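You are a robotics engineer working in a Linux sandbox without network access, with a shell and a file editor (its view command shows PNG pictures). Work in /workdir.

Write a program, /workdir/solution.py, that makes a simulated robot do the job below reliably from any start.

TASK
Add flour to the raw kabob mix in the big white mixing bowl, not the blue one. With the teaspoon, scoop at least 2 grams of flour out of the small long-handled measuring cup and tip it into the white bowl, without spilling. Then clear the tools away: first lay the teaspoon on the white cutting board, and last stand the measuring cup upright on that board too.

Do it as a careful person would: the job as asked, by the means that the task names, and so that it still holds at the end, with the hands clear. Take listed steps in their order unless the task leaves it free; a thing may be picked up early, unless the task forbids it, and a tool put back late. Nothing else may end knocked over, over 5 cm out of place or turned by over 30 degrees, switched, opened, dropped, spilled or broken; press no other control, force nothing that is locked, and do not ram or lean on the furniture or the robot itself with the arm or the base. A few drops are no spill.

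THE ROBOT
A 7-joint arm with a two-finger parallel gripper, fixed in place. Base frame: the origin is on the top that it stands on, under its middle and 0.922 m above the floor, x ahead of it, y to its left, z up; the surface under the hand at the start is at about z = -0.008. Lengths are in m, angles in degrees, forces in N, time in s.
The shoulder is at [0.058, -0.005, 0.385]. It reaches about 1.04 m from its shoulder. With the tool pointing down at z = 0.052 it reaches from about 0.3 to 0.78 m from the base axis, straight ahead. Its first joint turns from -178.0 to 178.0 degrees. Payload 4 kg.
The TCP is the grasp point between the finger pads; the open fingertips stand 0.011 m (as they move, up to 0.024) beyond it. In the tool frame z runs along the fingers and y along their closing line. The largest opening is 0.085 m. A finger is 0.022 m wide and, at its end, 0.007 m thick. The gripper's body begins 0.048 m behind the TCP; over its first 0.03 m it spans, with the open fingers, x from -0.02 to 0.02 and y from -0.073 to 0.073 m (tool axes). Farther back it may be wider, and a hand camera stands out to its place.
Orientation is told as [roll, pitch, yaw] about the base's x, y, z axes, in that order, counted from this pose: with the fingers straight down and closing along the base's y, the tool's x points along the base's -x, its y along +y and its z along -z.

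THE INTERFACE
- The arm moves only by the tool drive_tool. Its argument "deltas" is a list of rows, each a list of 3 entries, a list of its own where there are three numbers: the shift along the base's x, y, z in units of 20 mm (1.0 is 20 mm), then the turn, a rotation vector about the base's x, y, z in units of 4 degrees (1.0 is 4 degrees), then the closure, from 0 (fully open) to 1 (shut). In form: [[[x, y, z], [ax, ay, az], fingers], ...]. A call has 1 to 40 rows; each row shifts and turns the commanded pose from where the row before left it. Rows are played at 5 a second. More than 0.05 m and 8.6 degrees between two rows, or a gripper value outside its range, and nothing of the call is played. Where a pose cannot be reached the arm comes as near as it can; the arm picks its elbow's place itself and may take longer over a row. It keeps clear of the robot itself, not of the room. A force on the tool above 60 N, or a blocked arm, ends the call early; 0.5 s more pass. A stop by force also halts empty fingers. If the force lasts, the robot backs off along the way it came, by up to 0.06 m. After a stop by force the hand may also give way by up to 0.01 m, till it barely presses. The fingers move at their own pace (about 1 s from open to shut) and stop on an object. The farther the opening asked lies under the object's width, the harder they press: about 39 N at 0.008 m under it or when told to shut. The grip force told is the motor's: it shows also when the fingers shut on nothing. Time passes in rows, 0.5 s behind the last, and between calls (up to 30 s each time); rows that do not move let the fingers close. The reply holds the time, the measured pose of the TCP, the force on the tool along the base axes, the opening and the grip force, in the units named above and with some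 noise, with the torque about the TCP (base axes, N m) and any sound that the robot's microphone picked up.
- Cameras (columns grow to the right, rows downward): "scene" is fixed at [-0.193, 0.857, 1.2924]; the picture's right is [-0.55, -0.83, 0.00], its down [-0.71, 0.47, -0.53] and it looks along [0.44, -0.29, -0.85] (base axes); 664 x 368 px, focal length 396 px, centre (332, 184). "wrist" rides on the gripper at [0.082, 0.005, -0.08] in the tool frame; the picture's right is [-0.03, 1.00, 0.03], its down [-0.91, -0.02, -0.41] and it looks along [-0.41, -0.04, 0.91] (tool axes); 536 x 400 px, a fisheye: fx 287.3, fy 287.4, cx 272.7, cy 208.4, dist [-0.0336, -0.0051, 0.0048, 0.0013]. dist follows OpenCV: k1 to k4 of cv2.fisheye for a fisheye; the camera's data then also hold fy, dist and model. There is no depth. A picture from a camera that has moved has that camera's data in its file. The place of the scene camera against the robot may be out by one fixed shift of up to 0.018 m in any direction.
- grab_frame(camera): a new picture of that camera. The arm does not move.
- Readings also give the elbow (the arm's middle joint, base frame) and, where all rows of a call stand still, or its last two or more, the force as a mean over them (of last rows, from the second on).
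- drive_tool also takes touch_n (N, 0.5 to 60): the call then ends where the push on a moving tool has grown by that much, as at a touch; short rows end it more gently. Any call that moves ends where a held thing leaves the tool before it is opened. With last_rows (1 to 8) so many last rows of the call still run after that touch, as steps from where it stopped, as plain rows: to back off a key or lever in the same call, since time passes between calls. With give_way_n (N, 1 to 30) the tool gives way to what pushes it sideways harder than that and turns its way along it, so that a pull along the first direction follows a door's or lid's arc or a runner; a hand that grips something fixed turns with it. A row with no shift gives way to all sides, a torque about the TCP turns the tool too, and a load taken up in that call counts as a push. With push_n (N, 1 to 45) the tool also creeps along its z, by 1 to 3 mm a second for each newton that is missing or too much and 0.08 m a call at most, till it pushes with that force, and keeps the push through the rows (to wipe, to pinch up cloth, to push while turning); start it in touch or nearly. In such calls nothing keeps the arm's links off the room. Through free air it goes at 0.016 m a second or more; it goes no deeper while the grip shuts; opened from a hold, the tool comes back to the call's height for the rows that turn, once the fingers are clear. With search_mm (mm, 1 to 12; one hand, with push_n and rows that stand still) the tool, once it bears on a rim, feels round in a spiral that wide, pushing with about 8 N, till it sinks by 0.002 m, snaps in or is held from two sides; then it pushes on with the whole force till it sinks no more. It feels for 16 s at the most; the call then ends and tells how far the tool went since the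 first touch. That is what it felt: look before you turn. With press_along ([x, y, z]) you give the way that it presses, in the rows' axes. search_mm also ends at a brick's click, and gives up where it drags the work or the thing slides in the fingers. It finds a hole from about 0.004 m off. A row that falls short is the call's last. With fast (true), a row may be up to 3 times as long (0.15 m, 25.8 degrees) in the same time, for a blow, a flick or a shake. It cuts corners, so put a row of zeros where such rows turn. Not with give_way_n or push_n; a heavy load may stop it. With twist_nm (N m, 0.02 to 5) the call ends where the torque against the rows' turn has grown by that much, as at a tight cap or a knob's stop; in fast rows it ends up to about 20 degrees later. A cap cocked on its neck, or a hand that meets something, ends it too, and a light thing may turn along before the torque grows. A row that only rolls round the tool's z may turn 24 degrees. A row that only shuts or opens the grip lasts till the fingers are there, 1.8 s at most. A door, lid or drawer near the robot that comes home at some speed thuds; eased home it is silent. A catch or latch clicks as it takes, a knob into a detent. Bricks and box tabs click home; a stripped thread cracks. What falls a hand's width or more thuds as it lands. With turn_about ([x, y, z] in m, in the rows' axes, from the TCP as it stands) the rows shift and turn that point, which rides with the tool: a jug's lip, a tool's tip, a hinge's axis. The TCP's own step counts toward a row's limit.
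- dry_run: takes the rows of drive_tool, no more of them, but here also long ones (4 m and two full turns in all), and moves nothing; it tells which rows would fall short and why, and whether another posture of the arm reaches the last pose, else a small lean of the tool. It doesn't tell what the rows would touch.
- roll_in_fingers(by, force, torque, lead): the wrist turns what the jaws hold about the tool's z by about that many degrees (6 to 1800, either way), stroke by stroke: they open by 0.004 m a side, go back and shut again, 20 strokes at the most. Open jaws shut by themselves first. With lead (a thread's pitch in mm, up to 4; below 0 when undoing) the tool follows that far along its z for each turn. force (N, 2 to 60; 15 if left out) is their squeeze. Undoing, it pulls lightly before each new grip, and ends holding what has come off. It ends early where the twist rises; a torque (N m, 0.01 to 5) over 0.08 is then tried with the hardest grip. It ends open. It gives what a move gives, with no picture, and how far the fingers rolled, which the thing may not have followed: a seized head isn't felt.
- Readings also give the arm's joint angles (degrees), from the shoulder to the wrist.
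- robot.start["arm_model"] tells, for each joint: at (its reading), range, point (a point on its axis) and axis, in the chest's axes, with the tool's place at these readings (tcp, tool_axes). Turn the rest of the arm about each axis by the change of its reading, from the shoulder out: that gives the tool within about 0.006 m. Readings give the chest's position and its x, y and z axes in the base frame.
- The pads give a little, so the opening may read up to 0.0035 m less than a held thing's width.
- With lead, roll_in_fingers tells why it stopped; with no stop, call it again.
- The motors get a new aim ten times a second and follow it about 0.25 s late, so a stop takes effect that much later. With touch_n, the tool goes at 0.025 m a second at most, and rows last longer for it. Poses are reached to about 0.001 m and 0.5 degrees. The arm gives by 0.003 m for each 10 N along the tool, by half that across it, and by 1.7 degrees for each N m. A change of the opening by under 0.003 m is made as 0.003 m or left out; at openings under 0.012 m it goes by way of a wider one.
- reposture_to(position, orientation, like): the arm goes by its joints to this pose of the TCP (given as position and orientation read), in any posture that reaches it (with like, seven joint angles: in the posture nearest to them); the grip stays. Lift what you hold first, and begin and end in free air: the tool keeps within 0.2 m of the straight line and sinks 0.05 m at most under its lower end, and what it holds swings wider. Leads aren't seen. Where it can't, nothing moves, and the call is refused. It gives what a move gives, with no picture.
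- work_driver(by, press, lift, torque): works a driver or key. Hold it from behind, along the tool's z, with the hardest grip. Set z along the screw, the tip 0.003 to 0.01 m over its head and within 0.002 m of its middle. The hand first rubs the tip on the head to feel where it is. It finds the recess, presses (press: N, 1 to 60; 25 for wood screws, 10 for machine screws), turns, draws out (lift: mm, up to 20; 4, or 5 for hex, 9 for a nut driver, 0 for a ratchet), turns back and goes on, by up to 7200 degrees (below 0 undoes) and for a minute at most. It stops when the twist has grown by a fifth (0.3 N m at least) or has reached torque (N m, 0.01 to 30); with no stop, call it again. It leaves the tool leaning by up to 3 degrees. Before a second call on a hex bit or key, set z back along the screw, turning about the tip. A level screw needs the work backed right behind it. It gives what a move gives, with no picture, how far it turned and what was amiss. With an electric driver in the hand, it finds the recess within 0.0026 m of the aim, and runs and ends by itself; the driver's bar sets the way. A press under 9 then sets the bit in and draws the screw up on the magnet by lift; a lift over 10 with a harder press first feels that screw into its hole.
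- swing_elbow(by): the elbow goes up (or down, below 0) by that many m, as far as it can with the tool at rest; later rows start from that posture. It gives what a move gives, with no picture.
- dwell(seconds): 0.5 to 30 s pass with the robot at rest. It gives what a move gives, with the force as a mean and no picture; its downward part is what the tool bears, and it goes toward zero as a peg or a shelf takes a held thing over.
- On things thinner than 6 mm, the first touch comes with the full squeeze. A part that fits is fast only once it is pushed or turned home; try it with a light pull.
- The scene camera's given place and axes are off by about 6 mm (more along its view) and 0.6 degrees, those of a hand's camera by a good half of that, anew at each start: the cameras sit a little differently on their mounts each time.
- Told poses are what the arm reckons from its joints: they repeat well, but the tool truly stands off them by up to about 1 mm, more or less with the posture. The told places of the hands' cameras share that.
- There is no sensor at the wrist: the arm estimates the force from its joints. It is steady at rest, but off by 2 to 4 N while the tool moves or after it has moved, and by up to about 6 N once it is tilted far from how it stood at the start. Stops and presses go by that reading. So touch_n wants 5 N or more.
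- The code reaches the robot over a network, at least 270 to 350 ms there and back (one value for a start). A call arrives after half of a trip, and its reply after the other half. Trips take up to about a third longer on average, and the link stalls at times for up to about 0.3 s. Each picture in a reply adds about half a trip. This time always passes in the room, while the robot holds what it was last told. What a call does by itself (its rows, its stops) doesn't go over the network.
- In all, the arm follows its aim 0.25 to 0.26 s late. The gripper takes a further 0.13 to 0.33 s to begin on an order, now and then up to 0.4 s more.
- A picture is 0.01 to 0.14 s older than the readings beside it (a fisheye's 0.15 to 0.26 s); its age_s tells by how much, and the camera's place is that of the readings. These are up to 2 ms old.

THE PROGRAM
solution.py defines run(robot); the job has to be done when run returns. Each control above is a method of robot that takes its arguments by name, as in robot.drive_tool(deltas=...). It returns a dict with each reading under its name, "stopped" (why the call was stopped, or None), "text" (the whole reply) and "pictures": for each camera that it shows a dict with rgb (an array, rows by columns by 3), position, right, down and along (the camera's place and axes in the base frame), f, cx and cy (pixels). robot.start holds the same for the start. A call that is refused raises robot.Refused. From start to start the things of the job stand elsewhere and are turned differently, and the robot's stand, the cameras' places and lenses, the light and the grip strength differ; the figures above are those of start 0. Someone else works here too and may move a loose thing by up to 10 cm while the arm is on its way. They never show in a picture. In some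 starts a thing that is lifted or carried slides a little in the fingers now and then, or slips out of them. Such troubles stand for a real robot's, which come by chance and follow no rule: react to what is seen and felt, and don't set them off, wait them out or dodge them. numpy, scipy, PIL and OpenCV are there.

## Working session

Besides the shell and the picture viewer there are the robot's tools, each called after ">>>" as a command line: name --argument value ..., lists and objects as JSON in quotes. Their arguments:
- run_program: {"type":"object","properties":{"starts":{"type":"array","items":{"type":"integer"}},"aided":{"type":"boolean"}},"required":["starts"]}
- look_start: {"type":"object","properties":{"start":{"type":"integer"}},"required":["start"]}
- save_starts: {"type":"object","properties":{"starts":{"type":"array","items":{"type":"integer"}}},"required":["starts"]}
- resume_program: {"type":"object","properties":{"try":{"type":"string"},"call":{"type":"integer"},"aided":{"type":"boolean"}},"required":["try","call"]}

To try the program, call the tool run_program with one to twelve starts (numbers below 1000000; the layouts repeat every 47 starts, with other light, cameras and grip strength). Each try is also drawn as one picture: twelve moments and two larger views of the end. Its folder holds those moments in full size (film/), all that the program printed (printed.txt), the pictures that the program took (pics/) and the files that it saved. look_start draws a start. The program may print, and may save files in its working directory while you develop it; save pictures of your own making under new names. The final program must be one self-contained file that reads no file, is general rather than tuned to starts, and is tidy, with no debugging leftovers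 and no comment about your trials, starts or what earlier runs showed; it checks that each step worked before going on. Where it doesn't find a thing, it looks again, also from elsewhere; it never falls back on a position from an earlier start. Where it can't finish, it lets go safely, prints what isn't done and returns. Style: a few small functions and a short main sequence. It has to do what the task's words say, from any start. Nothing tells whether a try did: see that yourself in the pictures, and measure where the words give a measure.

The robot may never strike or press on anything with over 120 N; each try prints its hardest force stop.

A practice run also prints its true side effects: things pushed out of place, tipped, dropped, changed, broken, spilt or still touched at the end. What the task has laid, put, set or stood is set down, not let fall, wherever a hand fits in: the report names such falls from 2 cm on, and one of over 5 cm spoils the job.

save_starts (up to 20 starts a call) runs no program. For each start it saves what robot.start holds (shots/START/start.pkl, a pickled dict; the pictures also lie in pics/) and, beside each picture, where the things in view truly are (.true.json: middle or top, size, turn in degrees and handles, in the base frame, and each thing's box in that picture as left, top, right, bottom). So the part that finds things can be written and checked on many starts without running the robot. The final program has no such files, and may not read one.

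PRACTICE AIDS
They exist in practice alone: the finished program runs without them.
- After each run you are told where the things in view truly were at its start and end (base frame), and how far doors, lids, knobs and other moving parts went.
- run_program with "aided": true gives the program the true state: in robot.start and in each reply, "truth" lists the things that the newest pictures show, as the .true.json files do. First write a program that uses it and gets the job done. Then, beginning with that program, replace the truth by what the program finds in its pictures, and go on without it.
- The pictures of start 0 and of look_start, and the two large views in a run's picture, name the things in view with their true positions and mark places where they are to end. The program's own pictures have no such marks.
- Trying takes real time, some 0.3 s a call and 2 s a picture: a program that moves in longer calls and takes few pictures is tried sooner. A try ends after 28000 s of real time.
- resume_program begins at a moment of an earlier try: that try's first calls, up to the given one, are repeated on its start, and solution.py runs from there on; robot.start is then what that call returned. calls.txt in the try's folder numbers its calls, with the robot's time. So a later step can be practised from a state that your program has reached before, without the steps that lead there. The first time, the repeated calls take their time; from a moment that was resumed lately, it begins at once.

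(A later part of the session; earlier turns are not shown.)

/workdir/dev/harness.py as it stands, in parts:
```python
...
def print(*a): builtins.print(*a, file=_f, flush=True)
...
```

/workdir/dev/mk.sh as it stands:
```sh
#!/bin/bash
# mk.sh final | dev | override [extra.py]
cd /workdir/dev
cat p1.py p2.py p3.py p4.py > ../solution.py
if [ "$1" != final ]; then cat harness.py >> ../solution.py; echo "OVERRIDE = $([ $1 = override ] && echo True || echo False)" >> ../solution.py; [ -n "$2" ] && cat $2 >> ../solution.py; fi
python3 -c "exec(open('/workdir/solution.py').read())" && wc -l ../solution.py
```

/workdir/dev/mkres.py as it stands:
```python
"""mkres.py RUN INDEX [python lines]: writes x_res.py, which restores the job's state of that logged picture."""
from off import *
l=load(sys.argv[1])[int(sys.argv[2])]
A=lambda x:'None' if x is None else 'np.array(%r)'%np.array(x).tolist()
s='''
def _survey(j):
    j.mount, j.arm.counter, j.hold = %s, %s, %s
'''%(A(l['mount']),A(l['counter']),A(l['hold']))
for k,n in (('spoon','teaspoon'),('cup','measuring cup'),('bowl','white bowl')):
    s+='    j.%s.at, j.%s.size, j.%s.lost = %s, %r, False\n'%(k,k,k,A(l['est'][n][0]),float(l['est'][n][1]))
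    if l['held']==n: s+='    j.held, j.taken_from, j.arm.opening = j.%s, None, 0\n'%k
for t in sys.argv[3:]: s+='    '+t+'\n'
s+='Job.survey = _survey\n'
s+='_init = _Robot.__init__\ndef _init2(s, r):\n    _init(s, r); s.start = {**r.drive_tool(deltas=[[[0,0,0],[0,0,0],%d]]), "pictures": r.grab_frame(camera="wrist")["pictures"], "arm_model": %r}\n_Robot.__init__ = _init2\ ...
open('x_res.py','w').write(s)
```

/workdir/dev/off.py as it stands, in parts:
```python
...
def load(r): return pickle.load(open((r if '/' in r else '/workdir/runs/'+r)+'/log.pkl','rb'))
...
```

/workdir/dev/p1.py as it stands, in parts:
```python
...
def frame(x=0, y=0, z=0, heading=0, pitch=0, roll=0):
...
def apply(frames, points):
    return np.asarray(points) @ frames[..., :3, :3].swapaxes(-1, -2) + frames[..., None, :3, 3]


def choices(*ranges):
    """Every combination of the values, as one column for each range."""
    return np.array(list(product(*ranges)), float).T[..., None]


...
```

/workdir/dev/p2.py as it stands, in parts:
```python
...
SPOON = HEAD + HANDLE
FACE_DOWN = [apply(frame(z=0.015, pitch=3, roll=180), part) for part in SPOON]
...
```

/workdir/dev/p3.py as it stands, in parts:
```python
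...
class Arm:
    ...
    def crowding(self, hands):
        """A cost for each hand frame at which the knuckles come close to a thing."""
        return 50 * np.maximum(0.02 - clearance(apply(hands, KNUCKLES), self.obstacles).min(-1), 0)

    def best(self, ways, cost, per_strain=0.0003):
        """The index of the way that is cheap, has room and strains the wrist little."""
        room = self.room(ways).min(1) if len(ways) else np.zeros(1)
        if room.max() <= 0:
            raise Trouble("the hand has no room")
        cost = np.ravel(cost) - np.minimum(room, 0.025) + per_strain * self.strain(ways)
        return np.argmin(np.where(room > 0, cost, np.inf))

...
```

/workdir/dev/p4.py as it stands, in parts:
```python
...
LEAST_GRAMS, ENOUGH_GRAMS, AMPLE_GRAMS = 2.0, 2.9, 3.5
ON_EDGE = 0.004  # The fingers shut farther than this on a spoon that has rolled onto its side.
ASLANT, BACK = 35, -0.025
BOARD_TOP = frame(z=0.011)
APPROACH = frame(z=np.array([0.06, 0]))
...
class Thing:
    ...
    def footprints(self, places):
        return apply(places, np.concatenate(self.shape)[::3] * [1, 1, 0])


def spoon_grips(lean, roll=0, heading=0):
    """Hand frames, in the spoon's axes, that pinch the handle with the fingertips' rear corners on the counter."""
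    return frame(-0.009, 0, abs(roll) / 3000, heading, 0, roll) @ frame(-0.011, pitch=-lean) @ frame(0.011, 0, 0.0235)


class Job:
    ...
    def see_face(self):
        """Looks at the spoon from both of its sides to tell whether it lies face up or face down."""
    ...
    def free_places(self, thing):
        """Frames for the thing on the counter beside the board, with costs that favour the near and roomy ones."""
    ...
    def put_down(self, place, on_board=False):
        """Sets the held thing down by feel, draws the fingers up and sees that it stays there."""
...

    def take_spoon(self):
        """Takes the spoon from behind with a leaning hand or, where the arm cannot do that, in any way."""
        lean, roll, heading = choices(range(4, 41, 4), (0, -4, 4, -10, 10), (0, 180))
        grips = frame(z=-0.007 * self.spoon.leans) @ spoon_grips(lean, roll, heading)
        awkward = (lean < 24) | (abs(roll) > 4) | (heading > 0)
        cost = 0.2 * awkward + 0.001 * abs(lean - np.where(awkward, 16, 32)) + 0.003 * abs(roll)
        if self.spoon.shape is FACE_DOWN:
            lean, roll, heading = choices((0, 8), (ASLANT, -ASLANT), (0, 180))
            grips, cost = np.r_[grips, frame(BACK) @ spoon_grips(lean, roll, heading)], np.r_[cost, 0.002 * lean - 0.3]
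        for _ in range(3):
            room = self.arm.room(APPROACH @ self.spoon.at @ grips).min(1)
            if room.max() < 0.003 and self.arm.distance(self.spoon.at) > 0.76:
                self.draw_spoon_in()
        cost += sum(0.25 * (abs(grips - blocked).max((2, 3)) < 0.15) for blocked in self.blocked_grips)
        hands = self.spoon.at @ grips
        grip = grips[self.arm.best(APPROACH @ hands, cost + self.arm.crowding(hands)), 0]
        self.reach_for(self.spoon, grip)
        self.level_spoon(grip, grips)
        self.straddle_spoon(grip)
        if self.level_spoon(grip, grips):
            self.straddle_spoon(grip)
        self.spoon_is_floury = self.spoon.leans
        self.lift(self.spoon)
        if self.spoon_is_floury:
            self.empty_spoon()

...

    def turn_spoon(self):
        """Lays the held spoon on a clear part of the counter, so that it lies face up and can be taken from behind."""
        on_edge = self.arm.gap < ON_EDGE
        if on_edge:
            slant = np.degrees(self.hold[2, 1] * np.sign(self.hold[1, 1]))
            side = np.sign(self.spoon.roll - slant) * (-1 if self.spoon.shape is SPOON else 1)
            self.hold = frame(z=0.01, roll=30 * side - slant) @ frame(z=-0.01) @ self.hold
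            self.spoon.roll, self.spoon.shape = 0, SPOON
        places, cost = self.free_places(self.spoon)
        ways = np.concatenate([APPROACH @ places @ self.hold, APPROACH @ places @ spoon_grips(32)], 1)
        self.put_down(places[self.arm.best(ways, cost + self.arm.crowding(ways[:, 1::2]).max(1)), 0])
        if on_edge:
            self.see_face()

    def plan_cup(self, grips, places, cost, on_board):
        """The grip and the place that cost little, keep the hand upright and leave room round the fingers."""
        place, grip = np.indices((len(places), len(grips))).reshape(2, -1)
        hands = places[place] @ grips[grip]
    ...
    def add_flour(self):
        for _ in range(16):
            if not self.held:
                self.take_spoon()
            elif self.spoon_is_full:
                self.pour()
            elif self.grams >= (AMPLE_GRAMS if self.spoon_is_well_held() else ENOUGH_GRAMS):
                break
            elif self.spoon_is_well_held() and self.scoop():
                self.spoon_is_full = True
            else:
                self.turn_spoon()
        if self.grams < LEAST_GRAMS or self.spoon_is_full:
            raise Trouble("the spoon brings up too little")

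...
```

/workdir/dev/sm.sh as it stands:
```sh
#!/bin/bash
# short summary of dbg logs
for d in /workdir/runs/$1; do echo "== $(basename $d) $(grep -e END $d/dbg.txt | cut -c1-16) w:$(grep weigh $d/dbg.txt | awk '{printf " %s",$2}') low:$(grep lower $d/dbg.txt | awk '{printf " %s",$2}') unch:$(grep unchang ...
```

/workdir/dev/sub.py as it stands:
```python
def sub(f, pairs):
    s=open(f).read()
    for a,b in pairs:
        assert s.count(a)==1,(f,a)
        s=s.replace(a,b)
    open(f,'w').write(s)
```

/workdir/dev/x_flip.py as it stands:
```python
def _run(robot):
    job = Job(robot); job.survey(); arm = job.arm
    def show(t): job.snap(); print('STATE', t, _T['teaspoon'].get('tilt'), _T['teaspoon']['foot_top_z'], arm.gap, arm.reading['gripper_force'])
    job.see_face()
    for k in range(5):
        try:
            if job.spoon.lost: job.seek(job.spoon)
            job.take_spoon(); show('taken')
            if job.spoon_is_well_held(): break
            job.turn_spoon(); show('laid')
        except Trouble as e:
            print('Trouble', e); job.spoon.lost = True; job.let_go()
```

```bash
cd /workdir/dev; cat sub.py; python3 - <<'E'
from sub import sub
sub('p4.py',[
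("ASLANT, BACK = 35, -0.025\n",""),
('''        lean, roll, heading = choices(range(4, 41, 4), (0, -4, 4, -10, 10), (0, 180))
        grips = frame(z=-0.007 * self.spoon.leans) @ spoon_grips(lean, roll, heading)
        awkward = (lean < 24) | (abs(roll) > 4) | (heading > 0)
        cost = 0.2 * awkward + 0.001 * abs(lean - np.where(awkward, 16, 32)) + 0.003 * abs(roll)
        if self.spoon.shape is FACE_DOWN:
            lean, roll, heading = choices((0, 8), (ASLANT, -ASLANT), (0, 180))
            grips, cost = np.r_[grips, frame(BACK) @ spoon_grips(lean, roll, heading)], np.r_[cost, 0.002 * lean - 0.3]
''','''        grips, cost = self.ways_to_pinch()
'''),
('''    def take_spoon(self):
        """Takes the spoon from behind with a leaning hand or, where the arm cannot do that, in any way."""
''','''    def ways_to_pinch(self):
        """Grips and their costs. Best is from behind or, for a spoon that has to be turned over, aslant from a side."""
        lean, roll, heading = choices(range(4, 41, 4), (0, -4, 4, -10, 10), (0, 180))
        grips = frame(z=-0.007 * self.spoon.leans) @ spoon_grips(lean, roll, heading)
        awkward = (lean < 24) | (abs(roll) > 4) | (heading > 0)
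        cost = 0.2 * awkward + 0.001 * abs(lean - np.where(awkward, 16, 32)) + 0.003 * abs(roll)
        if self.spoon.shape is SPOON or self.grams >= ENOUGH_GRAMS:
            return grips, cost
        lean, roll, heading = choices((0, 8), (35, -35), (0, 180))
        return np.r_[grips, frame(-0.025) @ spoon_grips(lean, roll, heading)], np.r_[cost, 0.002 * lean - 0.3]

    def take_spoon(self):
'''),
('''    def turn_spoon(self):
        """Lays the held spoon on a clear part of the counter, so that it lies face up and can be taken from behind."""
        on_edge = self.arm.gap < ON_EDGE
        if on_edge:
            slant = np.degrees(self.hold[2, 1] * np.sign(self.hold[1, 1]))
            side = np.sign(self.spoon.roll - slant) * (-1 if self.spoon.shape is SPOON else 1)
            self.hold = frame(z=0.01, roll=30 * side - slant) @ frame(z=-0.01) @ self.hold
            self.spoon.roll, self.spoon.shape = 0, SPOON
        places, cost = self.free_places(self.spoon)
        ways = np.concatenate([APPROACH @ places @ self.hold, APPROACH @ places @ spoon_grips(32)], 1)
        self.put_down(places[self.arm.best(ways, cost + self.arm.crowding(ways[:, 1::2]).max(1)), 0])
        if on_edge:
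            self.see_face()
''','''    def turn_spoon(self):
        """Lays the held spoon on a clear part of the counter, so that it can be taken from behind."""
        places, cost = self.free_places(self.spoon)
        ways = np.concatenate([APPROACH @ places @ self.hold, APPROACH @ places @ spoon_grips(32)], 1)
        self.put_down(places[self.arm.best(ways, cost + self.arm.crowding(ways[:, 1::2]).max(1)), 0])

    def right_spoon(self):
        """Lays a spoon that the fingers hold on its side down close by, rolled so that it settles face up."""
        slant = np.degrees(self.hold[2, 1] * np.sign(self.hold[1, 1]))
        side = np.sign(self.spoon.roll - slant) * (-1 if self.spoon.shape is SPOON else 1)
        self.hold = frame(z=0.01, roll=30 * side - slant) @ frame(z=-0.01) @ self.hold
        self.spoon.roll, self.spoon.shape = 0, SPOON
        places, cost = self.free_places(self.spoon)
        ways, change = APPROACH @ places @ self.hold, abs(places - self.spoon.at).max((1, 2, 3))
        self.put_down(places[self.arm.best(ways, cost + 0.1 * change + self.arm.crowding(ways[:, 1])), 0])
        self.see_face()
'''),
('''                self.spoon_is_full = True
            else:
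''','''                self.spoon_is_full = True
            elif self.arm.gap < ON_EDGE:
                self.right_spoon()
            else:
'''),
])
sub('x_flip.py',[("job.turn_spoon(); show('laid')","(job.right_spoon if arm.gap < ON_EDGE else job.turn_spoon)(); show('laid')")])
E
python3 mkres.py 047_start46 13; ./mk.sh dev "x_res.py x_flip.py"; awk 'length>120{print FILENAME": "FNR}' p?.py
```

```text
def sub(f, pairs):
    s=open(f).read()
    for a,b in pairs:
        assert s.count(a)==1,(f,a)
        s=s.replace(a,b)
    open(f,'w').write(s)
1193 ../solution.py
```

>>> resume_program --try "047_start46" --call 44 --aided true

```text
start 46: the program ran to its end; ended at 448 s after 130 calls; force stops 0; side effects: teaspoon is still touched; picture: runs/053_start46/film.png
truly, at the start (base frame, m): teaspoon middle [0.488, 0.468, 0.005], turned -107.0 degrees; measuring cup of flour middle [0.557, 0.349, 0.02], turned -133.0 degrees; mixing bowl middle [0.709, 0.146, 0.054], turned 139.0 degrees; cutting board middle [0.255, 0.708, 0.004], turned -42.0 degrees; bamboo skewer middle [0.35, 0.537, 0.012], turned 46.0 degrees; bamboo skewer middle [0.347, 0.544, 0.012], turned 47.0 degrees; bamboo skewer middle [0.338, 0.544, 0.012], turned 48.0 degrees; bamboo skewer middle [0.335, 0.55, 0.012], turned 49.0 degrees; bamboo skewer middle [0.332, 0.557, 0.012], turned 50.0 degrees
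truly, at the end (base frame, m): teaspoon middle [0.464, 0.46, 0.065], turned -176.0 degrees; measuring cup of flour middle [0.557, 0.349, 0.02], turned -133.0 degrees; mixing bowl middle [0.709, 0.146, 0.054], turned 139.0 degrees; cutting board middle [0.255, 0.708, 0.004], turned -42.0 degrees; bamboo skewer middle [0.35, 0.537, 0.012], turned 46.0 degrees; bamboo skewer middle [0.347, 0.544, 0.012], turned 47.0 degrees; bamboo skewer middle [0.338, 0.544, 0.012], turned 48.0 degrees; bamboo skewer middle [0.335, 0.55, 0.012], turned 49.0 degrees; bamboo skewer middle [0.332, 0.557, 0.012], turned 50.0 degrees; piece of red onion middle [0.435, 0.641, 0.017], turned 58.0 degrees; tomato wedge middle [0.351, 0.631, 0.024], turned 118.0 degrees; tomato wedge middle [0.394, 0.669, 0.024], turned -74.0 degrees; piece of red onion middle [0.477, 0.69, 0.017], turned 38.0 degrees; piece of green pepper middle [0.33, 0.644, 0.022], turned -106.0 degrees; tomato wedge middle [0.424, 0.696, 0.024], turned -67.0 degrees; piece of green pepper middle [0.296, 0.622, 0.02], turned -103.0 degrees
```

```bash
cd /workdir/dev; cut -c1-170 ../runs/053_start46/dbg.txt
```

```text
#0 see_face/look_at 131.3 [ 13  48  -5 114 -80  36 125] 0.0853 0.0
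#1 see_face/look_at 142.1 [ 67  62   0  52  20  80 -16] 0.0853 0.0
    face [0.2  0.35] DOWN 176
    best take_spoon room 22 [[-63.0, 37.0, 31.0], [-69.0, 35.0, 39.0]]
#2 take_spoon/reach_for/insist 150.5 [ 27  59  -6  88 -56  33  28] 0.0853 0.0
    check teaspoon True [0.28] ([0.4, 1.4, -0.6], -1.1, 0.019) 5
    lower -2.0
#3 take_spoon/straddle_spoon/insist 160.0 [ 25  66 -11  87 -58  28  34] 0.0238 0.0
    check teaspoon True [0.31] ([4.0, 1.8, -0.6], -0.2, -0.007) -6
#4  165.4 [ 26  59  -8  89 -55  32  28] 0.0025 88.5
STATE taken 122 [0.051, 0.084] 0.0025 88.5
    best right_spoon room 26 [[29.0, 56.0, -54.0], [31.0, 51.0, -58.0]]
    STOPPED drive_tool stopped in row 7: the held thing left the tool; the commanded pose is now the measured one [70.0, 69.0, 38.0, 87.7, -16.7, 46.2, -20.7]
Trouble stopped in row 7: the held thing left the tool; the commanded pose is now the measured one
#5 seek/look_at 193.0 [ 34  42  -2  85 -27  55  67] 0.0853 0.1
#6 seek/look_at 199.0 [ 48  26  -2 133  -3 -10   4] 0.0853 0.1
#7 seek/look_at 204.1 [ 66  42   1  84  28  55 -66] 0.0853 0.1
    spot teaspoon False [0.14 0.13 0.12] ([-15.3, -228.0, 62.5], 11.1, -0.007) 0
#8 seek/scan/look_at 211.2 [ 76  27  -1  94   8  37 -24] 0.0853 0.0
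#9 seek/scan/look_at 219.6 [ 16  52  -3  74 -32  66  88] 0.0853 0.0
#10 seek/scan/look_at 225.7 [58 34  0 97 17 59  1] 0.085 0.1
#11 seek/scan/look_at 232.3 [ 36  32  -1 134 -11 -24  -2] 0.0853 0.1
#12 seek/scan/look_at 238.2 [ 19  29   0 107 -23  42 -13] 0.0853 0.2
#13 seek/scan/look_at 244.1 [ 34  38   3  78  27  60 -96] 0.0853 0.1
    spot teaspoon True [0.22 0.12 0.12] ([-4.8, 0.8, -0.6], 0.2, 0.021) 0
#14 seek/see_face/look_at 262.9 [-16  41  -2 137 -87  36 134] 0.0853 0.1
#15 seek/see_face/look_at 274.6 [ 58  42   1  98  25  56 -36] 0.085 0.0
    face [0.16 0.3 ] DOWN 176
    best take_spoon room 16 [[25.0, 71.0, 119.0], [26.0, 66.0, 117.0]]
#16 take_spoon/reach_for/insist 287.4 [ 46  63  -1  75  26  71 119] 0.0853 0.0
    check teaspoon True [0.34] ([1.1, -0.1, -0.6], 0.3, 0.009) -2
    lower -2.1
#17 take_spoon/straddle_spoon/insist 297.0 [ 46  69  -1  74  27  66 116] 0.0241 0.1
    check teaspoon True [0.33] ([0.5, 0.2, -0.6], 0.2, -0.003) -2
#18  302.3 [ 46  63  -2  77  27  70 117] 0.0029 88.4
STATE taken 128 [0.052, 0.088] 0.0029 88.4
    best right_spoon room 25 [[-65.0, 18.0, -172.0], [-83.0, 17.0, -153.0]]
    lower -2.9
#19 right_spoon/put_down 326.5 [ 26  56 -19  95 -20  10 151] 0.0853 0.0
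    check teaspoon False [0.09] ([3.9, 2.8, 0.4], -18.0, -0.003) 0
#20 put_down/seek/look_at 333.9 [ 33  43  -2  82 -27  56  66] 0.0853 0.1
#21 put_down/seek/look_at 339.9 [ 48  27  -1 131  -1 -10   1] 0.0853 0.1
#22 put_down/seek/look_at 345.0 [ 64  43   1  82  28  55 -66] 0.0853 0.2
    spot teaspoon True [0.28 0.13 0.13] ([-1.8, 1.5, 0.4], -2.4, 0.017) 0
#23 seek/see_face/look_at 359.4 [ 20  44  -6 115 -83  27 105] 0.0853 0.1
#24 seek/see_face/look_at 368.7 [63 68  2 37 15 89 -9] 0.0853 0.0
    face [0.32 0.15] up 18
#25 right_spoon/see_face/look_at 378.4 [ 20  44  -6 116 -84  26 106] 0.0853 0.0
#26 right_spoon/see_face/look_at 387.7 [ 63  67   1  37  16  89 -10] 0.0853 0.0
    face [0.36 0.19] up 18
#27  387.7 [ 63  67   1  37  16  89 -10] 0.0853 0.0
STATE laid 18 [-0.006, 0.017] 0.0853 0.0
    best take_spoon room 5 [[-15.0, 95.0, 142.0], [-15.0, 92.0, 143.0]]
#28 take_spoon/reach_for/insist 401.1 [ 40  82  -4  23 -11  94 142] 0.0853 0.1
    check teaspoon True [0.36] ([-2.5, -0.4, 0.4], -1.0, 0.021) 12
    lower -2.0
#29 take_spoon/level_spoon/insist 412.9 [ 40  83  -4  20 -10  96 143] 0.0504 0.0
    check teaspoon True [0.37] ([-1.1, -0.9, 0.4], -0.1, 0.02) -1
    lower 0.4
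#30 take_spoon/straddle_spoon/insist 421.7 [ 40  89  -4  16 -10  94 145] 0.0238 0.0
    check teaspoon True [0.4] ([-0.7, -1.0, 0.4], -0.3, 0.01) -6
    lower -2.2
#31 take_spoon/level_spoon/insist 433.4 [ 40  83  -6  20  -9  96 143] 0.0504 0.6
    check teaspoon True [0.37] ([-0.0, -0.4, 0.4], -0.9, -0.001) -2
    lower 0.6
#32 take_spoon/straddle_spoon/insist 442.2 [ 40  90  -6  15  -8  95 145] 0.0245 0.1
    check teaspoon True [0.4] ([-0.6, -0.6, 0.4], -1.0, 0.003) -4
#33  447.6 [ 40  83  -6  19  -8  97 144] 0.0068 94.1
STATE taken 1 [0.058, 0.072] 0.0068 94.1
END 447.6 0.0
```

```bash
cd /workdir/dev; python3 - <<'E'
from off import *
L=load('053_start46')
for i in (2,4,5,13,16,18,19,22):
    l=L[i]; t=l['truth']['teaspoon']
    print(i,l['tag'],np.round(t['centre'],3),t['yaw'],t.get('tilt'),'hand',l['hand'][:3,3].round(3), 'uv',apply(inv(l['counter']),[t['centre']])[0].round(3))
E
sed -n 45,90p ../runs/053_start46/calls.txt | cut -c1-200
```

```text
2 take_spoon/reach_for/insist [0.445 0.457 0.006] -169.0 176 hand [0.484 0.45  0.089] uv [ 0.322 -0.042  0.008]
4  [0.444 0.459 0.068] 179.0 122 hand [0.48  0.448 0.088] uv [ 0.32  -0.041  0.07 ]
5 seek/look_at [0.425 0.231 0.006] -180.0 176 hand [0.434 0.413 0.226] uv [ 0.464 -0.219  0.008]
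13 seek/scan/look_at [0.425 0.231 0.006] -180.0 176 hand [0.615 0.207 0.299] uv [ 0.464 -0.219  0.008]
16 take_spoon/reach_for/insist [0.425 0.231 0.006] -180.0 176 hand [0.464 0.244 0.089] uv [ 0.464 -0.219  0.008]
18  [0.425 0.23  0.07 ] -169.0 128 hand [0.457 0.245 0.087] uv [ 0.465 -0.219  0.072]
19 right_spoon/put_down [0.463 0.463 0.005] -176.0 18 hand [0.492 0.448 0.088] uv [ 0.331 -0.025  0.007]
22 put_down/seek/look_at [0.463 0.463 0.005] -176.0 18 hand [0.414 0.449 0.225] uv [ 0.331 -0.025  0.007]
45 119.5 s drive_tool
46 119.9 s grab_frame
47 129.8 s reposture_to
48 131.3 s drive_tool
49 131.6 s grab_frame
50 133.5 s drive_tool
51 140.8 s reposture_to
52 142.1 s drive_tool
53 142.4 s grab_frame
54 144.2 s drive_tool
55 148.8 s reposture_to
56 150.5 s drive_tool
57 150.8 s grab_frame
58 153.6 s drive_tool
59 155.3 s drive_tool
60 158.9 s drive_tool
61 160.0 s drive_tool
62 160.4 s grab_frame
63 163.0 s drive_tool
64 165.4 s drive_tool
65 165.8 s grab_frame
66 170.5 s drive_tool
67 177.6 s drive_tool
68 179.5 s drive_tool
69 181.2 s drive_tool
70 183.2 s drive_tool
71 185.7 s drive_tool
72 187.7 s drive_tool
73 193.0 s reposture_to
74 193.4 s grab_frame
75 197.9 s reposture_to
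76 199.0 s drive_tool
77 199.4 s grab_frame
78 204.1 s reposture_to
79 204.5 s grab_frame
80 211.2 s reposture_to
81 211.6 s grab_frame
82 218.6 s reposture_to
83 219.6 s drive_tool
84 220.0 s grab_frame
85 225.7 s reposture_to
86 226.1 s grab_frame
87 231.3 s reposture_to
88 232.3 s drive_tool
89 232.7 s grab_frame
90 233.9 s drive_tool
```

```bash
cd /workdir/dev; python3 - <<'E'
from sub import sub
sub('p4.py',[
('''        ways, change = APPROACH @ places @ self.hold, abs(places - self.spoon.at).max((1, 2, 3))
        self.put_down(places[self.arm.best(ways, cost + 0.1 * change + self.arm.crowding(ways[:, 1])), 0])
''','''        ways = APPROACH @ places @ self.hold
        moved = norm(self.spoon.footprints(places[:, 0]) - self.spoon.footprints(self.spoon.at), axis=-1).max(1)
        self.put_down(places[self.arm.best(ways, cost + 0.5 * moved + self.arm.crowding(ways[:, 1])), 0])
'''),
])
E
python3 mkres.py 048_start268 29 "j.spoon.lost = True"; ./mk.sh dev "x_res.py"; awk 'length>120{print FILENAME": "FNR}' p?.py; sed -n 118,128p ../runs/048_start268/calls.txt
```

```text
1183 ../solution.py
118 287.4 s reposture_to
119 287.7 s grab_frame
120 292.8 s reposture_to
121 293.8 s drive_tool
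122 294.0 s grab_frame
123 299.2 s reposture_to
124 299.5 s grab_frame
125 305.2 s reposture_to
126 307.0 s drive_tool
127 307.3 s grab_frame
128 309.7 s drive_tool
```

>>> resume_program --try "048_start268" --call 124 --aided true

```text
start 268: the program ran to its end; ended at 993 s after 281 calls; force stops 0; side effects: something was spilt; picture: runs/054_start268/film.png
truly, at the start (base frame, m): teaspoon middle [0.467, 0.517, 0.003], turned 48.0 degrees; measuring cup of flour middle [0.615, 0.577, 0.018], turned 59.0 degrees; mixing bowl middle [0.761, 0.344, 0.053], turned -167.0 degrees; cutting board middle [0.244, 0.801, 0.001], turned -39.0 degrees; bamboo skewer middle [0.354, 0.629, 0.009], turned 50.0 degrees; bamboo skewer middle [0.342, 0.636, 0.009], turned 51.0 degrees; bamboo skewer middle [0.351, 0.636, 0.009], turned 51.0 degrees; bamboo skewer middle [0.338, 0.642, 0.009], turned 52.0 degrees; bamboo skewer middle [0.335, 0.649, 0.009], turned 53.0 degrees
truly, at the end (base frame, m): teaspoon middle [0.085, 0.766, 0.014], turned 140.0 degrees; measuring cup of flour middle [0.18, 0.707, 0.029], turned 127.0 degrees; mixing bowl middle [0.761, 0.344, 0.053], turned -167.0 degrees; cutting board middle [0.244, 0.801, 0.001], turned -39.0 degrees; piece of green pepper middle [0.25, 0.746, 0.016], turned -41.0 degrees; piece of green pepper middle [0.293, 0.714, 0.018], turned -100.0 degrees; short zucchini piece middle [0.206, 0.786, 0.02], turned -166.0 degrees; piece of green pepper middle [0.254, 0.786, 0.02], turned -74.0 degrees; piece of green pepper middle [0.328, 0.738, 0.019], turned -102.0 degrees; piece of green pepper middle [0.244, 0.821, 0.026], turned -85.0 degrees; piece of green pepper middle [0.3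, 0.773, 0.016], turned -63.0 degrees; piece of green pepper middle [0.275, 0.796, 0.016], turned -14.0 degrees; bamboo skewer middle [0.335, 0.649, 0.009], turned 53.0 degrees; bamboo skewer middle [0.338, 0.642, 0.009], turned 52.0 degrees; piece of green pepper middle [0.193, 0.829, 0.015], turned -45.0 degrees; bamboo skewer middle [0.342, 0.636, 0.009], turned 51.0 degrees
```

```bash
cd /workdir/dev; cut -c1-150 ../runs/054_start268/dbg.txt | grep -v "look_at" | head -120; ./sm.sh '048_start268'
```

```text
    spot teaspoon True [0.23 0.18 0.16] ([-0.2, -0.3, -2.0], -2.2, -0.013) 0
    face [0.21 0.29] DOWN 176
    best take_spoon room 22 [[19.0, -19.0, -99.0], [15.0, -25.0, -94.0]]
#7 take_spoon/reach_for/insist 362.4 [  71   54   20  113   43  -28 -131] 0.0853 0.0
    check teaspoon True [0.35] ([1.8, 0.2, -2.0], -0.1, -0.043) -3
    lower -0.5
#8 take_spoon/straddle_spoon/insist 370.9 [  71   63   21  110   38  -35 -126] 0.0235 0.1
    check teaspoon True [0.3] ([2.2, 0.9, -2.0], -0.1, -0.039) -3
Trouble: the fingers shut on no teaspoon
    spot teaspoon True [0.27 0.17 0.16] ([2.5, -0.1, 1.0], -2.7, -0.015) -3
    face [0.32 0.23] up 155
    best take_spoon room 17 [[39.0, 57.0, -121.0], [41.0, 54.0, -124.0]]
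#17 take_spoon/reach_for/insist 449.8 [  77   65    4   69   35   55 -119] 0.0853 0.1
    check teaspoon True [0.31] ([1.0, -0.6, 1.0], -1.9, -0.034) 1
    lower 1.3
#18 take_spoon/straddle_spoon/insist 458.2 [  78   71    5   68   36   51 -122] 0.024 0.0
    check teaspoon True [0.28] ([-1.6, -0.5, 1.0], -1.8, -0.026) 14
    STOPPED drive_tool stopped in row 7: the held thing left the tool; the commanded pose is now the measured one [77.9, 65.7, 4.7, 69.8, 34.8, 53.8, 
Trouble: stopped in row 7: the held thing left the tool; the commanded pose is now the measured one
    spot teaspoon True [0.28 0.18 0.17] ([2.1, -0.6, -1.0], 1.4, 0.001) 14
    face [0.29 0.25] up 13
    best take_spoon room 17 [[46.0, 47.0, -115.0], [49.0, 44.0, -120.0]]
#24 take_spoon/reach_for/insist 525.8 [  79   62    6   76   40   44 -112] 0.0853 0.1
    check teaspoon True [0.34] ([1.2, -0.3, -1.0], 0.9, 0.0) -8
    lower -0.0
#25 take_spoon/level_spoon/insist 536.2 [  79   62    6   76   40   44 -113] 0.05 0.0
    check teaspoon True [0.3] ([-0.4, -0.3, -1.0], 0.3, 0.006) 5
    lower 1.2
#26 take_spoon/straddle_spoon/insist 544.2 [  80   69    8   75   40   41 -116] 0.024 0.1
    check teaspoon True [0.34] ([0.0, -0.4, -1.0], 0.4, 0.003) 6
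    best scoop room 13 [[-29.0, 64.0, -84.0], [40.0, 68.0, -101.0]]
#27 attempt/add_flour/scoop 557.4 [ 37  72  -3  37 -26  62 -84] 0.0073 58.7
    hold [0.37] [-0.  -0.   2.7] [-0.1 -1.1 -1.3] [ 0.2 -0.6  0.7] 0.3
#28 add_flour/scoop/insist 557.4 [ 37  72  -3  37 -26  62 -84] 0.0073 58.7
    check measuring cup True [0.48] ([2.0, 2.5, -1.0], -1.1, -0.003) 0
    STOPPED drive_tool stopped in row 16: the held thing left the tool; the commanded pose is now the measured one [42.8, 75.4, 2.4, 36.5, -21.2, 58.1
Trouble: stopped in row 16: the held thing left the tool; the commanded pose is now the measured one
    spot teaspoon True [0.4 0.4 0.4] ([-9.5, -0.8, -1.3], 0.7, 0.003) 6
    best take_spoon room 15 [[-29.0, 68.0, -86.0], [-30.0, 64.0, -84.0]]
#32 take_spoon/reach_for/insist 602.5 [ 38  76  -1  31 -28  66 -85] 0.0853 0.2
    check teaspoon True [0.4] ([-6.7, 0.2, -3.9], 2.1, 0.003) 0
#33 take_spoon/straddle_spoon/insist 609.2 [ 38  81  -2  32 -28  60 -81] 0.024 0.0
    check teaspoon True [0.26] ([-4.7, 0.2, -5.7], 1.5, 0.003) 0
    best empty_spoon room 16 [[-29.0, 66.0, -86.0], [-74.0, 63.0, -57.0]]
    best turn_spoon room 16 [[0.0, 41.0, -33.0], [45.0, 29.0, -77.0]]
    REFUSED reposture_to it found no way there; nothing moved
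    lower 5.7
#34 add_flour/turn_spoon/put_down 647.0 [ 54  69   1  51  -1  42 -32] 0.0853 0.1
    check teaspoon True [0.34] ([-0.4, -0.3, -1.0], 0.0, -0.0) 4
    best take_spoon room 17 [[42.0, 32.0, -74.0], [47.0, 29.0, -80.0]]
#35 take_spoon/reach_for/insist 653.9 [ 66  67   7  64  32  29 -69] 0.0853 0.1
    check teaspoon True [0.22] ([0.5, -0.4, -1.0], -0.6, 0.002) -2
    lower 1.3
#36 take_spoon/straddle_spoon/insist 662.7 [ 67  73  10  62  32  25 -72] 0.0235 0.2
    check teaspoon True [0.22] ([-0.2, -0.2, -1.0], -0.4, 0.012) 1
    best scoop room 24 [[-33.0, 67.0, -67.0], [55.0, 41.0, -104.0]]
#37 attempt/add_flour/scoop 675.9 [ 36  72  -2  38 -31  66 -66] 0.0073 59.5
    hold [0.43] [0.5 0.1 3.1] [-0.3 -1.1 -2.2] [-0.3 -0.1  1.8] 1.2
#38 add_flour/scoop/insist 675.9 [ 36  72  -2  38 -31  66 -66] 0.0073 59.5
    check measuring cup True [0.48] ([1.9, 1.6, -1.0], -0.5, -0.003) 0
    best way_to_pour room 32 [[47.0, 53.0, -94.0], [-68.0, 38.0, -42.0]]
#39 attempt/add_flour/pour 699.0 [ 59  73  40  41   0  65 -80] 0.0073 59.0
    hold [0.51] [0.1 0.2 3.2] [-0.6 -0.8 -2.6] [-0.6  1.   1.5] 2.7
    check white bowl True [0.4] ([2.4, -1.3, -0.5], 129.0, 0.001) 0
#40 attempt/add_flour/pour 710.8 [ 59  74  40  40   0  66 -80] 0.0067 58.5
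    weigh 1.26
    best scoop room 16 [[33.0, 72.0, 59.0], [-75.0, 27.0, 116.0]]
    REFUSED reposture_to it found no way there; nothing moved
#41 attempt/add_flour/scoop 726.6 [56 73 -1 35 34 71 58] 0.0065 59.1
    hold [0.36] [12.8 -0.1  4.5] [-0.8 -3.1 -1.9] [0.8 1.4 0.8] -0.5
    best turn_spoon room 17 [[-48.0, 49.0, 111.0], [-43.0, 49.0, 109.0]]
    lower -0.8
#42 add_flour/turn_spoon/put_down 745.5 [ 16  74 -40  65   6  40  81] 0.0853 0.1
    check teaspoon True [0.33] ([-0.5, -0.8, -1.0], -0.4, 0.006) -4
    best take_spoon room 17 [[-42.0, 51.0, 105.0], [-44.0, 48.0, 108.0]]
#43 take_spoon/reach_for/insist 752.7 [ 32  67  -3  63 -39  49 104] 0.0853 0.0
    check teaspoon True [0.32] ([-0.4, -0.0, -1.0], -0.5, 0.004) -5
    lower 1.1
#44 take_spoon/straddle_spoon/insist 761.2 [ 31  73  -5  61 -39  45 106] 0.0243 0.0
    check teaspoon True [0.35] ([-0.6, -1.0, -1.0], -0.1, 0.007) -2
    best scoop room 3 [[32.0, 78.0, 61.0], [-68.0, 29.0, 107.0]]
#45 attempt/add_flour/scoop 775.3 [56 76  2 27 30 76 60] 0.0073 59.0
    hold [0.35] [0.1 0.3 1.9] [ 0.2 -1.5 -1.4] [0.3 1.  1.1] -0.4
#46 add_flour/scoop/insist 775.3 [56 76  2 27 30 76 60] 0.0073 59.0
    check measuring cup True [0.5] ([2.2, -1.6, -1.0], 0.3, -0.003) 0
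    best way_to_pour room 27 [[-59.0, 34.0, 99.0], [47.0, 65.0, 73.0]]
#47 attempt/add_flour/pour 799.5 [-11  64 -40  75   4  28  61] 0.0073 59.3
    hold [0.43] [0.4 0.3 1.6] [ 0.8 -0.4 -2.4] [-0.7  0.8  1.2] 0.9
    check white bowl True [0.43] ([2.5, 4.9, -0.5], 129.0, 0.001) 0
#48 attempt/add_flour/pour 812.7 [-11  63 -39  74   3  28  62] 0.0073 58.7
    weigh 1.05
    best scoop room 25 [[-32.0, 61.0, -74.0], [46.0, 56.0, -99.0]]
    REFUSED reposture_to it found no way there; nothing moved
#49 attempt/add_flour/scoop 828.7 [ 37  69  -2  43 -30  59 -73] 0.0073 59.2
    hold [0.42] [0.5 0.5 1.6] [ 0.2 -1.3 -2.3] [-0.1  0.3  1.4] -1.9
#50 add_flour/scoop/insist 828.7 [ 37  69  -2  43 -30  59 -73] 0.0073 59.2
    check measuring cup True [0.49] ([1.6, 0.9, -1.0], 0.0, -0.003) 0
    best way_to_pour room 35 [[43.0, 64.0, -95.0], [-68.0, 38.0, -41.0]]
#51 attempt/add_flour/pour 851.7 [ 58  73  37  41   3  65 -81] 0.0073 59.3
    hold [0.33] [0.1 0.9 1.3] [-0.1 -0.4 -0.8] [-0.   0.3  1.2] 1.1
    check white bowl True [0.4] ([1.9, -0.8, -0.5], 129.0, 0.001) 0
#52 attempt/add_flour/pour 863.4 [ 58  73  37  41   3  65 -81] 0.0067 58.8
    weigh 1.06
    best scoop room 3 [[33.0, 65.0, 66.0], [-57.0, 39.0, 106.0]]
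    REFUSED reposture_to it found no way there; nothing moved
#53 attempt/add_flour/scoop 879.4 [55 71  0 41 33 64 66] 0.0067 59.1
    hold [0.28] [9.  0.6 2.1] [-1.2 -2.   1.6] [-0.2  1.4  0.7] -2.2
#54 add_flour/scoop/insist 879.4 [55 71  0 41 33 64 66] 0.0067 59.1
    check measuring cup True [0.5] ([1.6, -1.8, -1.0], 0.4, -0.003) 0
    best way_to_pour room 30 [[-51.0, 46.0, 94.0], [54.0, 59.0, 40.0]]
#55 attempt/add_flour/pour 902.9 [ -9  64 -37  71  -4  31  64] 0.0067 58.9
    hold [0.5] [8.4 0.6 2.4] [-1.1 -2.2  0.2] [-0.3  1.8  0.9] 2.9
    check white bowl True [0.44] ([3.5, 5.0, -0.5], 129.0, 0.001) 0
#56 attempt/add_flour/pour 914.5 [ -9  64 -37  72  -4  31  65] 0.0067 58.0
    weigh 0.23
    best lay_spoon room 29 [[-40.0, 53.0, 88.0], [-42.0, 50.0, 91.0]]
#57 attempt/lay_spoon/put_down 927.6 [ 63  78 -40  48   9  46  67] 0.0065 58.4
    unchanged 0.99 11961
    lower 1.2
#58 attempt/lay_spoon/put_down 941.0 [ 63  78 -40  48   9  46  67] 0.0848 0.0
== 048_start268 END 662.9 3.0634 w: 2.21 0.0 0.86 low: -0.0 1.2 -0.2 1.0 1.2 1.3 2.0 -0.0 1.3 10.3 0.8 unch: 0.99 0.95 z: -0.005 {}
 1    #20 add_flour/scoop/insist     STOPPED drive_tool stopped in row 18: the held thing left the tool; the commanded pose is now the measured o
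 1    #25 take_spoon/straddle_spoon/insist     TEXT drive_tool out of reach, approached as far as the arm can: row 6 (row 6: joint 4 at its end (
 1    #25 take_spoon/straddle_spoon/insist Trouble: the arm fell short
 1    #25 take_spoon/straddle_spoon/insist     STOPPED drive_tool stopped in row 6: the held thing left the tool; the commanded pose is now the m
 1    #30 take_spoon/straddle_spoon/insist     STOPPED drive_tool stopped in row 8: the held thing left the tool; the commanded pose is now the m
 1    #33 get_ready/seek/look_at     spot teaspoon False [0.25 0.19 0.17] (array([ 0.311, -0.141]), 0.998) -13
 1    #46 add_flour/turn_spoon/put_down     check teaspoon False [0.1] (array([ 0.57, -0.27]), 0.997) 0
```

View /workdir/runs/054_start268/film.png

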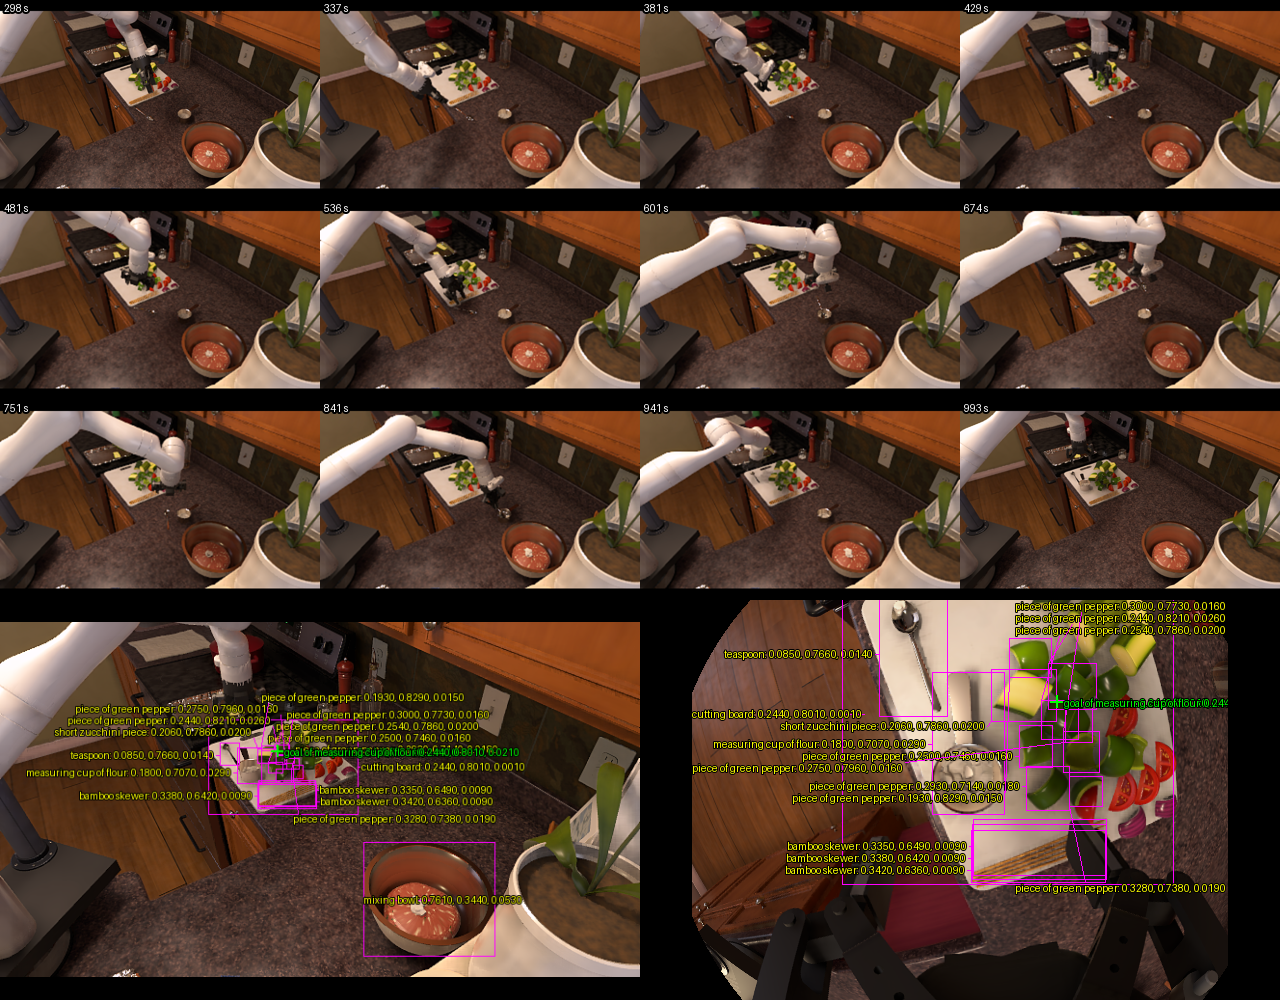

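```bash
cd /workdir/dev; for d in ../runs/0*; do [ -f $d/dbg.txt ] && awk -v d=$(basename $d) '/^#/{h=$2} /best/{b=$2} /^#/{b=""} /STOPPED.*left the tool/{print h, b, $6, d}' $d/dbg.txt; done | sort -k1,2 | awk '{print}' | column -t | cut -c1-110; echo; grep -c "add_flour/scoop/insist" ../runs/0*/dbg.txt | awk -F: '{s+=$2}END{print s" scoops"}'
```

```text
242 scoopsbash: column: command not found
```

```bash
cd /workdir/dev; for d in ../runs/0*; do [ -f $d/dbg.txt ] && awk -v d=$(basename $d) '/^#/{h=$2} /best/{b=$2} /^#/{b=""} /STOPPED.*left the tool/{print h, b, $6, d}' $d/dbg.txt; done | sort -k1,2 | cut -c1-110
```

```text
165.0 turn_spoon 32: 052_start46
165.4 right_spoon 7: 053_start46
add_flour/scoop/insist  16: 054_start268
add_flour/scoop/insist  17: 018_start8
add_flour/scoop/insist  18: 048_start268
add_flour/scoop/insist  25: 030_start33
attempt/add_flour/pour lay_spoon 25: 014_start20
attempt/add_flour/pour lay_spoon 27: 048_start275
attempt/add_flour/pour lay_spoon 5: 022_start108
attempt/add_flour/pour lay_spoon 5: 030_start27
attempt/add_flour/pour lay_spoon left 021_start17
pinch_spoon/lift/insist turn_spoon 4: 013_start13
take_spoon turn_spoon 18: 047_start46
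take_spoon/lift/insist  5: 020_start5
take_spoon/lift/insist  5: 021_start16
take_spoon/lift/insist  5: 022_start100
take_spoon/lift/insist  5: 030_start16
take_spoon/lift/insist  5: 030_start168
take_spoon/lift/insist  6: 014_start1
take_spoon/lift/insist  6: 022_start114
take_spoon/lift/insist  7: 014_start1
take_spoon/lift/insist  7: 019_start5
take_spoon/lift/insist  7: 022_start96
take_spoon/lift/insist  7: 023_start31
take_spoon/lift/insist  8: 021_start27
take_spoon/lift/insist  8: 023_start31
take_spoon/lift/insist  8: 023_start31
take_spoon/lift/insist  8: 030_start33
take_spoon/lift/insist  8: 031_start213
take_spoon/lift/insist scoop 4: 018_start60
take_spoon/lift/insist scoop 4: 021_start27
take_spoon/lift/insist scoop 4: 031_start197
take_spoon/lift/insist scoop 5: 018_start8
take_spoon/lift/insist scoop 5: 022_start108
take_spoon/lift/insist scoop 7: 023_start31
take_spoon/reach_for/insist  3: 014_start1
take_spoon/reach_for/insist  3: 014_start1
take_spoon/reach_for/insist  3: 014_start1
take_spoon/reach_for/insist  3: 014_start20
take_spoon/reach_for/insist  3: 014_start20
take_spoon/straddle_spoon/insist  1: 032_start241
take_spoon/straddle_spoon/insist  5: 036_start261
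take_spoon/straddle_spoon/insist  6: 036_start261
take_spoon/straddle_spoon/insist  7: 047_start267
take_spoon/straddle_spoon/insist  7: 054_start268
take_spoon/straddle_spoon/insist  8: 032_start247
take_spoon/straddle_spoon/insist  8: 048_start268
take_spoon/straddle_spoon/insist scoop 4: 032_start192
take_spoon/straddle_spoon/insist turn_spoon 6: 048_start268
```

```bash
cd /workdir; printf 'def run(robot):\n    robot.dwell(seconds=0.5)\n' > solution.py; grep -n -A12 "^#19" runs/048_start268/dbg.txt | cut -c1-150; grep -B6 -A2 "left the tool" runs/018_start8/dbg.txt | cut -c1-150;  grep -B6 -A2 "row 25.*left the tool" runs/030_start33/dbg.txt | cut -c1-150; sed -n 72,92p runs/048_start268/calls.txt
```

```text
50:#19 attempt/add_flour/scoop 212.3 [ 36  72  -2  37 -30  67 -67] 0.0073 59.3
51-    hold [0.39] [-0.1 -0.1  2.1] [ 0.9 -1.2 -0.8] None None
52-#20 add_flour/scoop/insist 212.3 [ 36  72  -2  37 -30  67 -67] 0.0073 59.3
53-    check measuring cup True [0.48] (array([0.433, 0.014]), 0.997) 0
54-    STOPPED drive_tool stopped in row 18: the held thing left the tool; the commanded pose is now the measured one [41.2, 71.4, 1.6, 48.3, -26.2, 4
55-Trouble: stopped in row 18: the held thing left the tool; the commanded pose is now the measured one
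56-#21 get_ready/seek/look_at 235.1 [ 37  65   0  36 -24  76  52] 0.0848 0.0
57-#22 get_ready/seek/look_at 241.7 [ 46  39  -2 112  -3  -8   4] 0.0848 0.0
58-#23 get_ready/seek/look_at 247.2 [ 61  63   3  40  21  73 -50] 0.0848 0.1
59-    spot teaspoon True [0.25 0.25 0.25] (array([0.375, 0.005]), 1.003) 0
60-    best take_spoon room 5 [[-6.0, 79.0, -87.0], [-6.0, 73.0, -86.0]]
61-#24 take_spoon/reach_for/insist 256.0 [ 48  78   1  17  -7  80 -86] 0.0848 0.2
62-    check teaspoon True [0.32] (array([0.377, 0.006]), 1.003) 4
#8 take_spoon/reach_for/insist 59.3 [ 56  57   2  87   7  13 -14] 0.0853
    check teaspoon True [0.34] (array([ 0.344, -0.074]), 0.993) -4
    lower 1.0
#9 take_spoon/lift/insist 68.1 [ 56  64   3  85   7   8 -15] 0.0239
    check teaspoon True [0.33] (array([ 0.343, -0.073]), 0.999) 0
    best scoop room 24 [[-36.0, 67.0, -59.0], [29.0, 67.0, -125.0]]
    STOPPED drive_tool stopped in row 5: the held thing left the tool; the commanded pose is now the measured one [54.8, 46.2, 0.4, 84.9, 6.6, 25.4, -
Trouble: stopped in row 5: the held thing left the tool; the commanded pose is now the measured one
#10 get_ready/seek/look_at 85.6 [ 39  51  -2  63 -24  65  58] 0.0853
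#11 get_ready/seek/look_at 90.1 [53 42  0 75  0 51  1] 0.0853
--
    check teaspoon True [0.31] (array([ 0.353, -0.094]), 1.013) 5
    best scoop room 27 [[-29.0, 62.0, -65.0], [35.0, 74.0, -128.0]]
#23 add_flour/scoop/check_hold 221.9 [ 34  59  -2  67 -27  61 -65] 0.0071
    hold [0.46] [-0.5  0.5  2.3] [ 0.3 -1.2 -0.6] None None
#24 add_flour/scoop/insist 221.9 [ 34  59  -2  67 -27  61 -65] 0.0071
    check measuring cup True [0.56] (array([ 0.442, -0.149]), 1.004) 0
    STOPPED drive_tool stopped in row 17: the held thing left the tool; the commanded pose is now the measured one [41.5, 62.5, 3.2, 67.8, -23.4, 54.0
Trouble: stopped in row 17: the held thing left the tool; the commanded pose is now the measured one
#25 get_ready/seek/look_at 246.5 [ 33  42  -2  82 -26  56  65] 0.0853
#26 get_ready/seek/look_at 251.3 [48 33  0 92  0 42  0] 0.0853
    check teaspoon True [0.36] (array([ 0.349, -0.096]), 1.004) 5
    best scoop room 14 [[-39.0, 65.0, -75.0], [31.0, 67.0, -93.0]]
#15 attempt/add_flour/scoop 147.3 [ 34  74  -3  38 -36  64 -75] 0.0072
    hold [0.39] [ 0.5  0.1 -1.9] [-0.4  6.8 -0.4] None None
#16 add_flour/scoop/insist 147.3 [ 34  74  -3  38 -36  64 -75] 0.0072
    check measuring cup True [0.5] (array([0.435, 0.028]), 0.994) 0
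    STOPPED drive_tool stopped in row 25: the held thing left the tool; the commanded pose is now the measured one [45.6, 74.4, 8.7, 41.3, -26.9, 53.2
Trouble: stopped in row 25: the held thing left the tool; the commanded pose is now the measured one
#17 get_ready/seek/look_at 172.8 [ 38  62  -3  41 -18  71  34] 0.0851
#18 get_ready/seek/look_at 179.4 [ 46  40  -1 110   0  -7   1] 0.0851
72 182.1 s grab_frame
73 184.5 s drive_tool
74 186.1 s drive_tool
75 189.5 s drive_tool
76 190.4 s drive_tool
77 190.7 s grab_frame
78 193.2 s drive_tool
79 195.5 s drive_tool
80 197.8 s drive_tool
81 201.3 s reposture_to
82 204.5 s reposture_to
83 207.4 s reposture_to
84 210.4 s reposture_to
85 212.3 s drive_tool
86 212.6 s grab_frame
87 213.1 s grab_frame
88 215.9 s drive_tool
89 220.1 s drive_tool
90 221.3 s drive_tool
91 222.9 s drive_tool
92 224.3 s drive_tool
```

>>> resume_program --try "048_start268" --call 124

```text
start 268: the program ran to its end; ended at 300 s after 1 calls; force stops 0; side effects: teaspoon tipped; teaspoon was dropped, not set down; picture: runs/055_start268/film.png
truly, at the start (base frame, m): teaspoon middle [0.467, 0.517, 0.003], turned 48.0 degrees; measuring cup of flour middle [0.615, 0.577, 0.018], turned 59.0 degrees; mixing bowl middle [0.761, 0.344, 0.053], turned -167.0 degrees; cutting board middle [0.244, 0.801, 0.001], turned -39.0 degrees; bamboo skewer middle [0.354, 0.629, 0.009], turned 50.0 degrees; bamboo skewer middle [0.342, 0.636, 0.009], turned 51.0 degrees; bamboo skewer middle [0.351, 0.636, 0.009], turned 51.0 degrees; bamboo skewer middle [0.338, 0.642, 0.009], turned 52.0 degrees; bamboo skewer middle [0.335, 0.649, 0.009], turned 53.0 degrees
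truly, at the end (base frame, m): teaspoon middle [0.384, 0.519, 0.004], turned -19.0 degrees; measuring cup of flour middle [0.615, 0.576, 0.018], turned 60.0 degrees; mixing bowl middle [0.761, 0.344, 0.053], turned -167.0 degrees; cutting board middle [0.244, 0.801, 0.001], turned -39.0 degrees; bamboo skewer middle [0.354, 0.629, 0.009], turned 50.0 degrees; bamboo skewer middle [0.351, 0.636, 0.009], turned 51.0 degrees; bamboo skewer middle [0.342, 0.636, 0.009], turned 51.0 degrees; bamboo skewer middle [0.338, 0.642, 0.009], turned 52.0 degrees; bamboo skewer middle [0.335, 0.649, 0.009], turned 53.0 degrees; piece of red onion middle [0.436, 0.742, 0.015], turned 62.0 degrees; tomato wedge middle [0.349, 0.727, 0.02], turned 121.0 degrees; piece of green pepper middle [0.293, 0.714, 0.018], turned -100.0 degrees; piece of green pepper middle [0.328, 0.738, 0.019], turned -102.0 degrees; tomato wedge middle [0.391, 0.769, 0.02], turned -71.0 degrees; piece of red onion middle [0.476, 0.796, 0.015], turned 42.0 degrees; tomato wedge middle [0.42, 0.799, 0.02], turned -64.0 degrees
```

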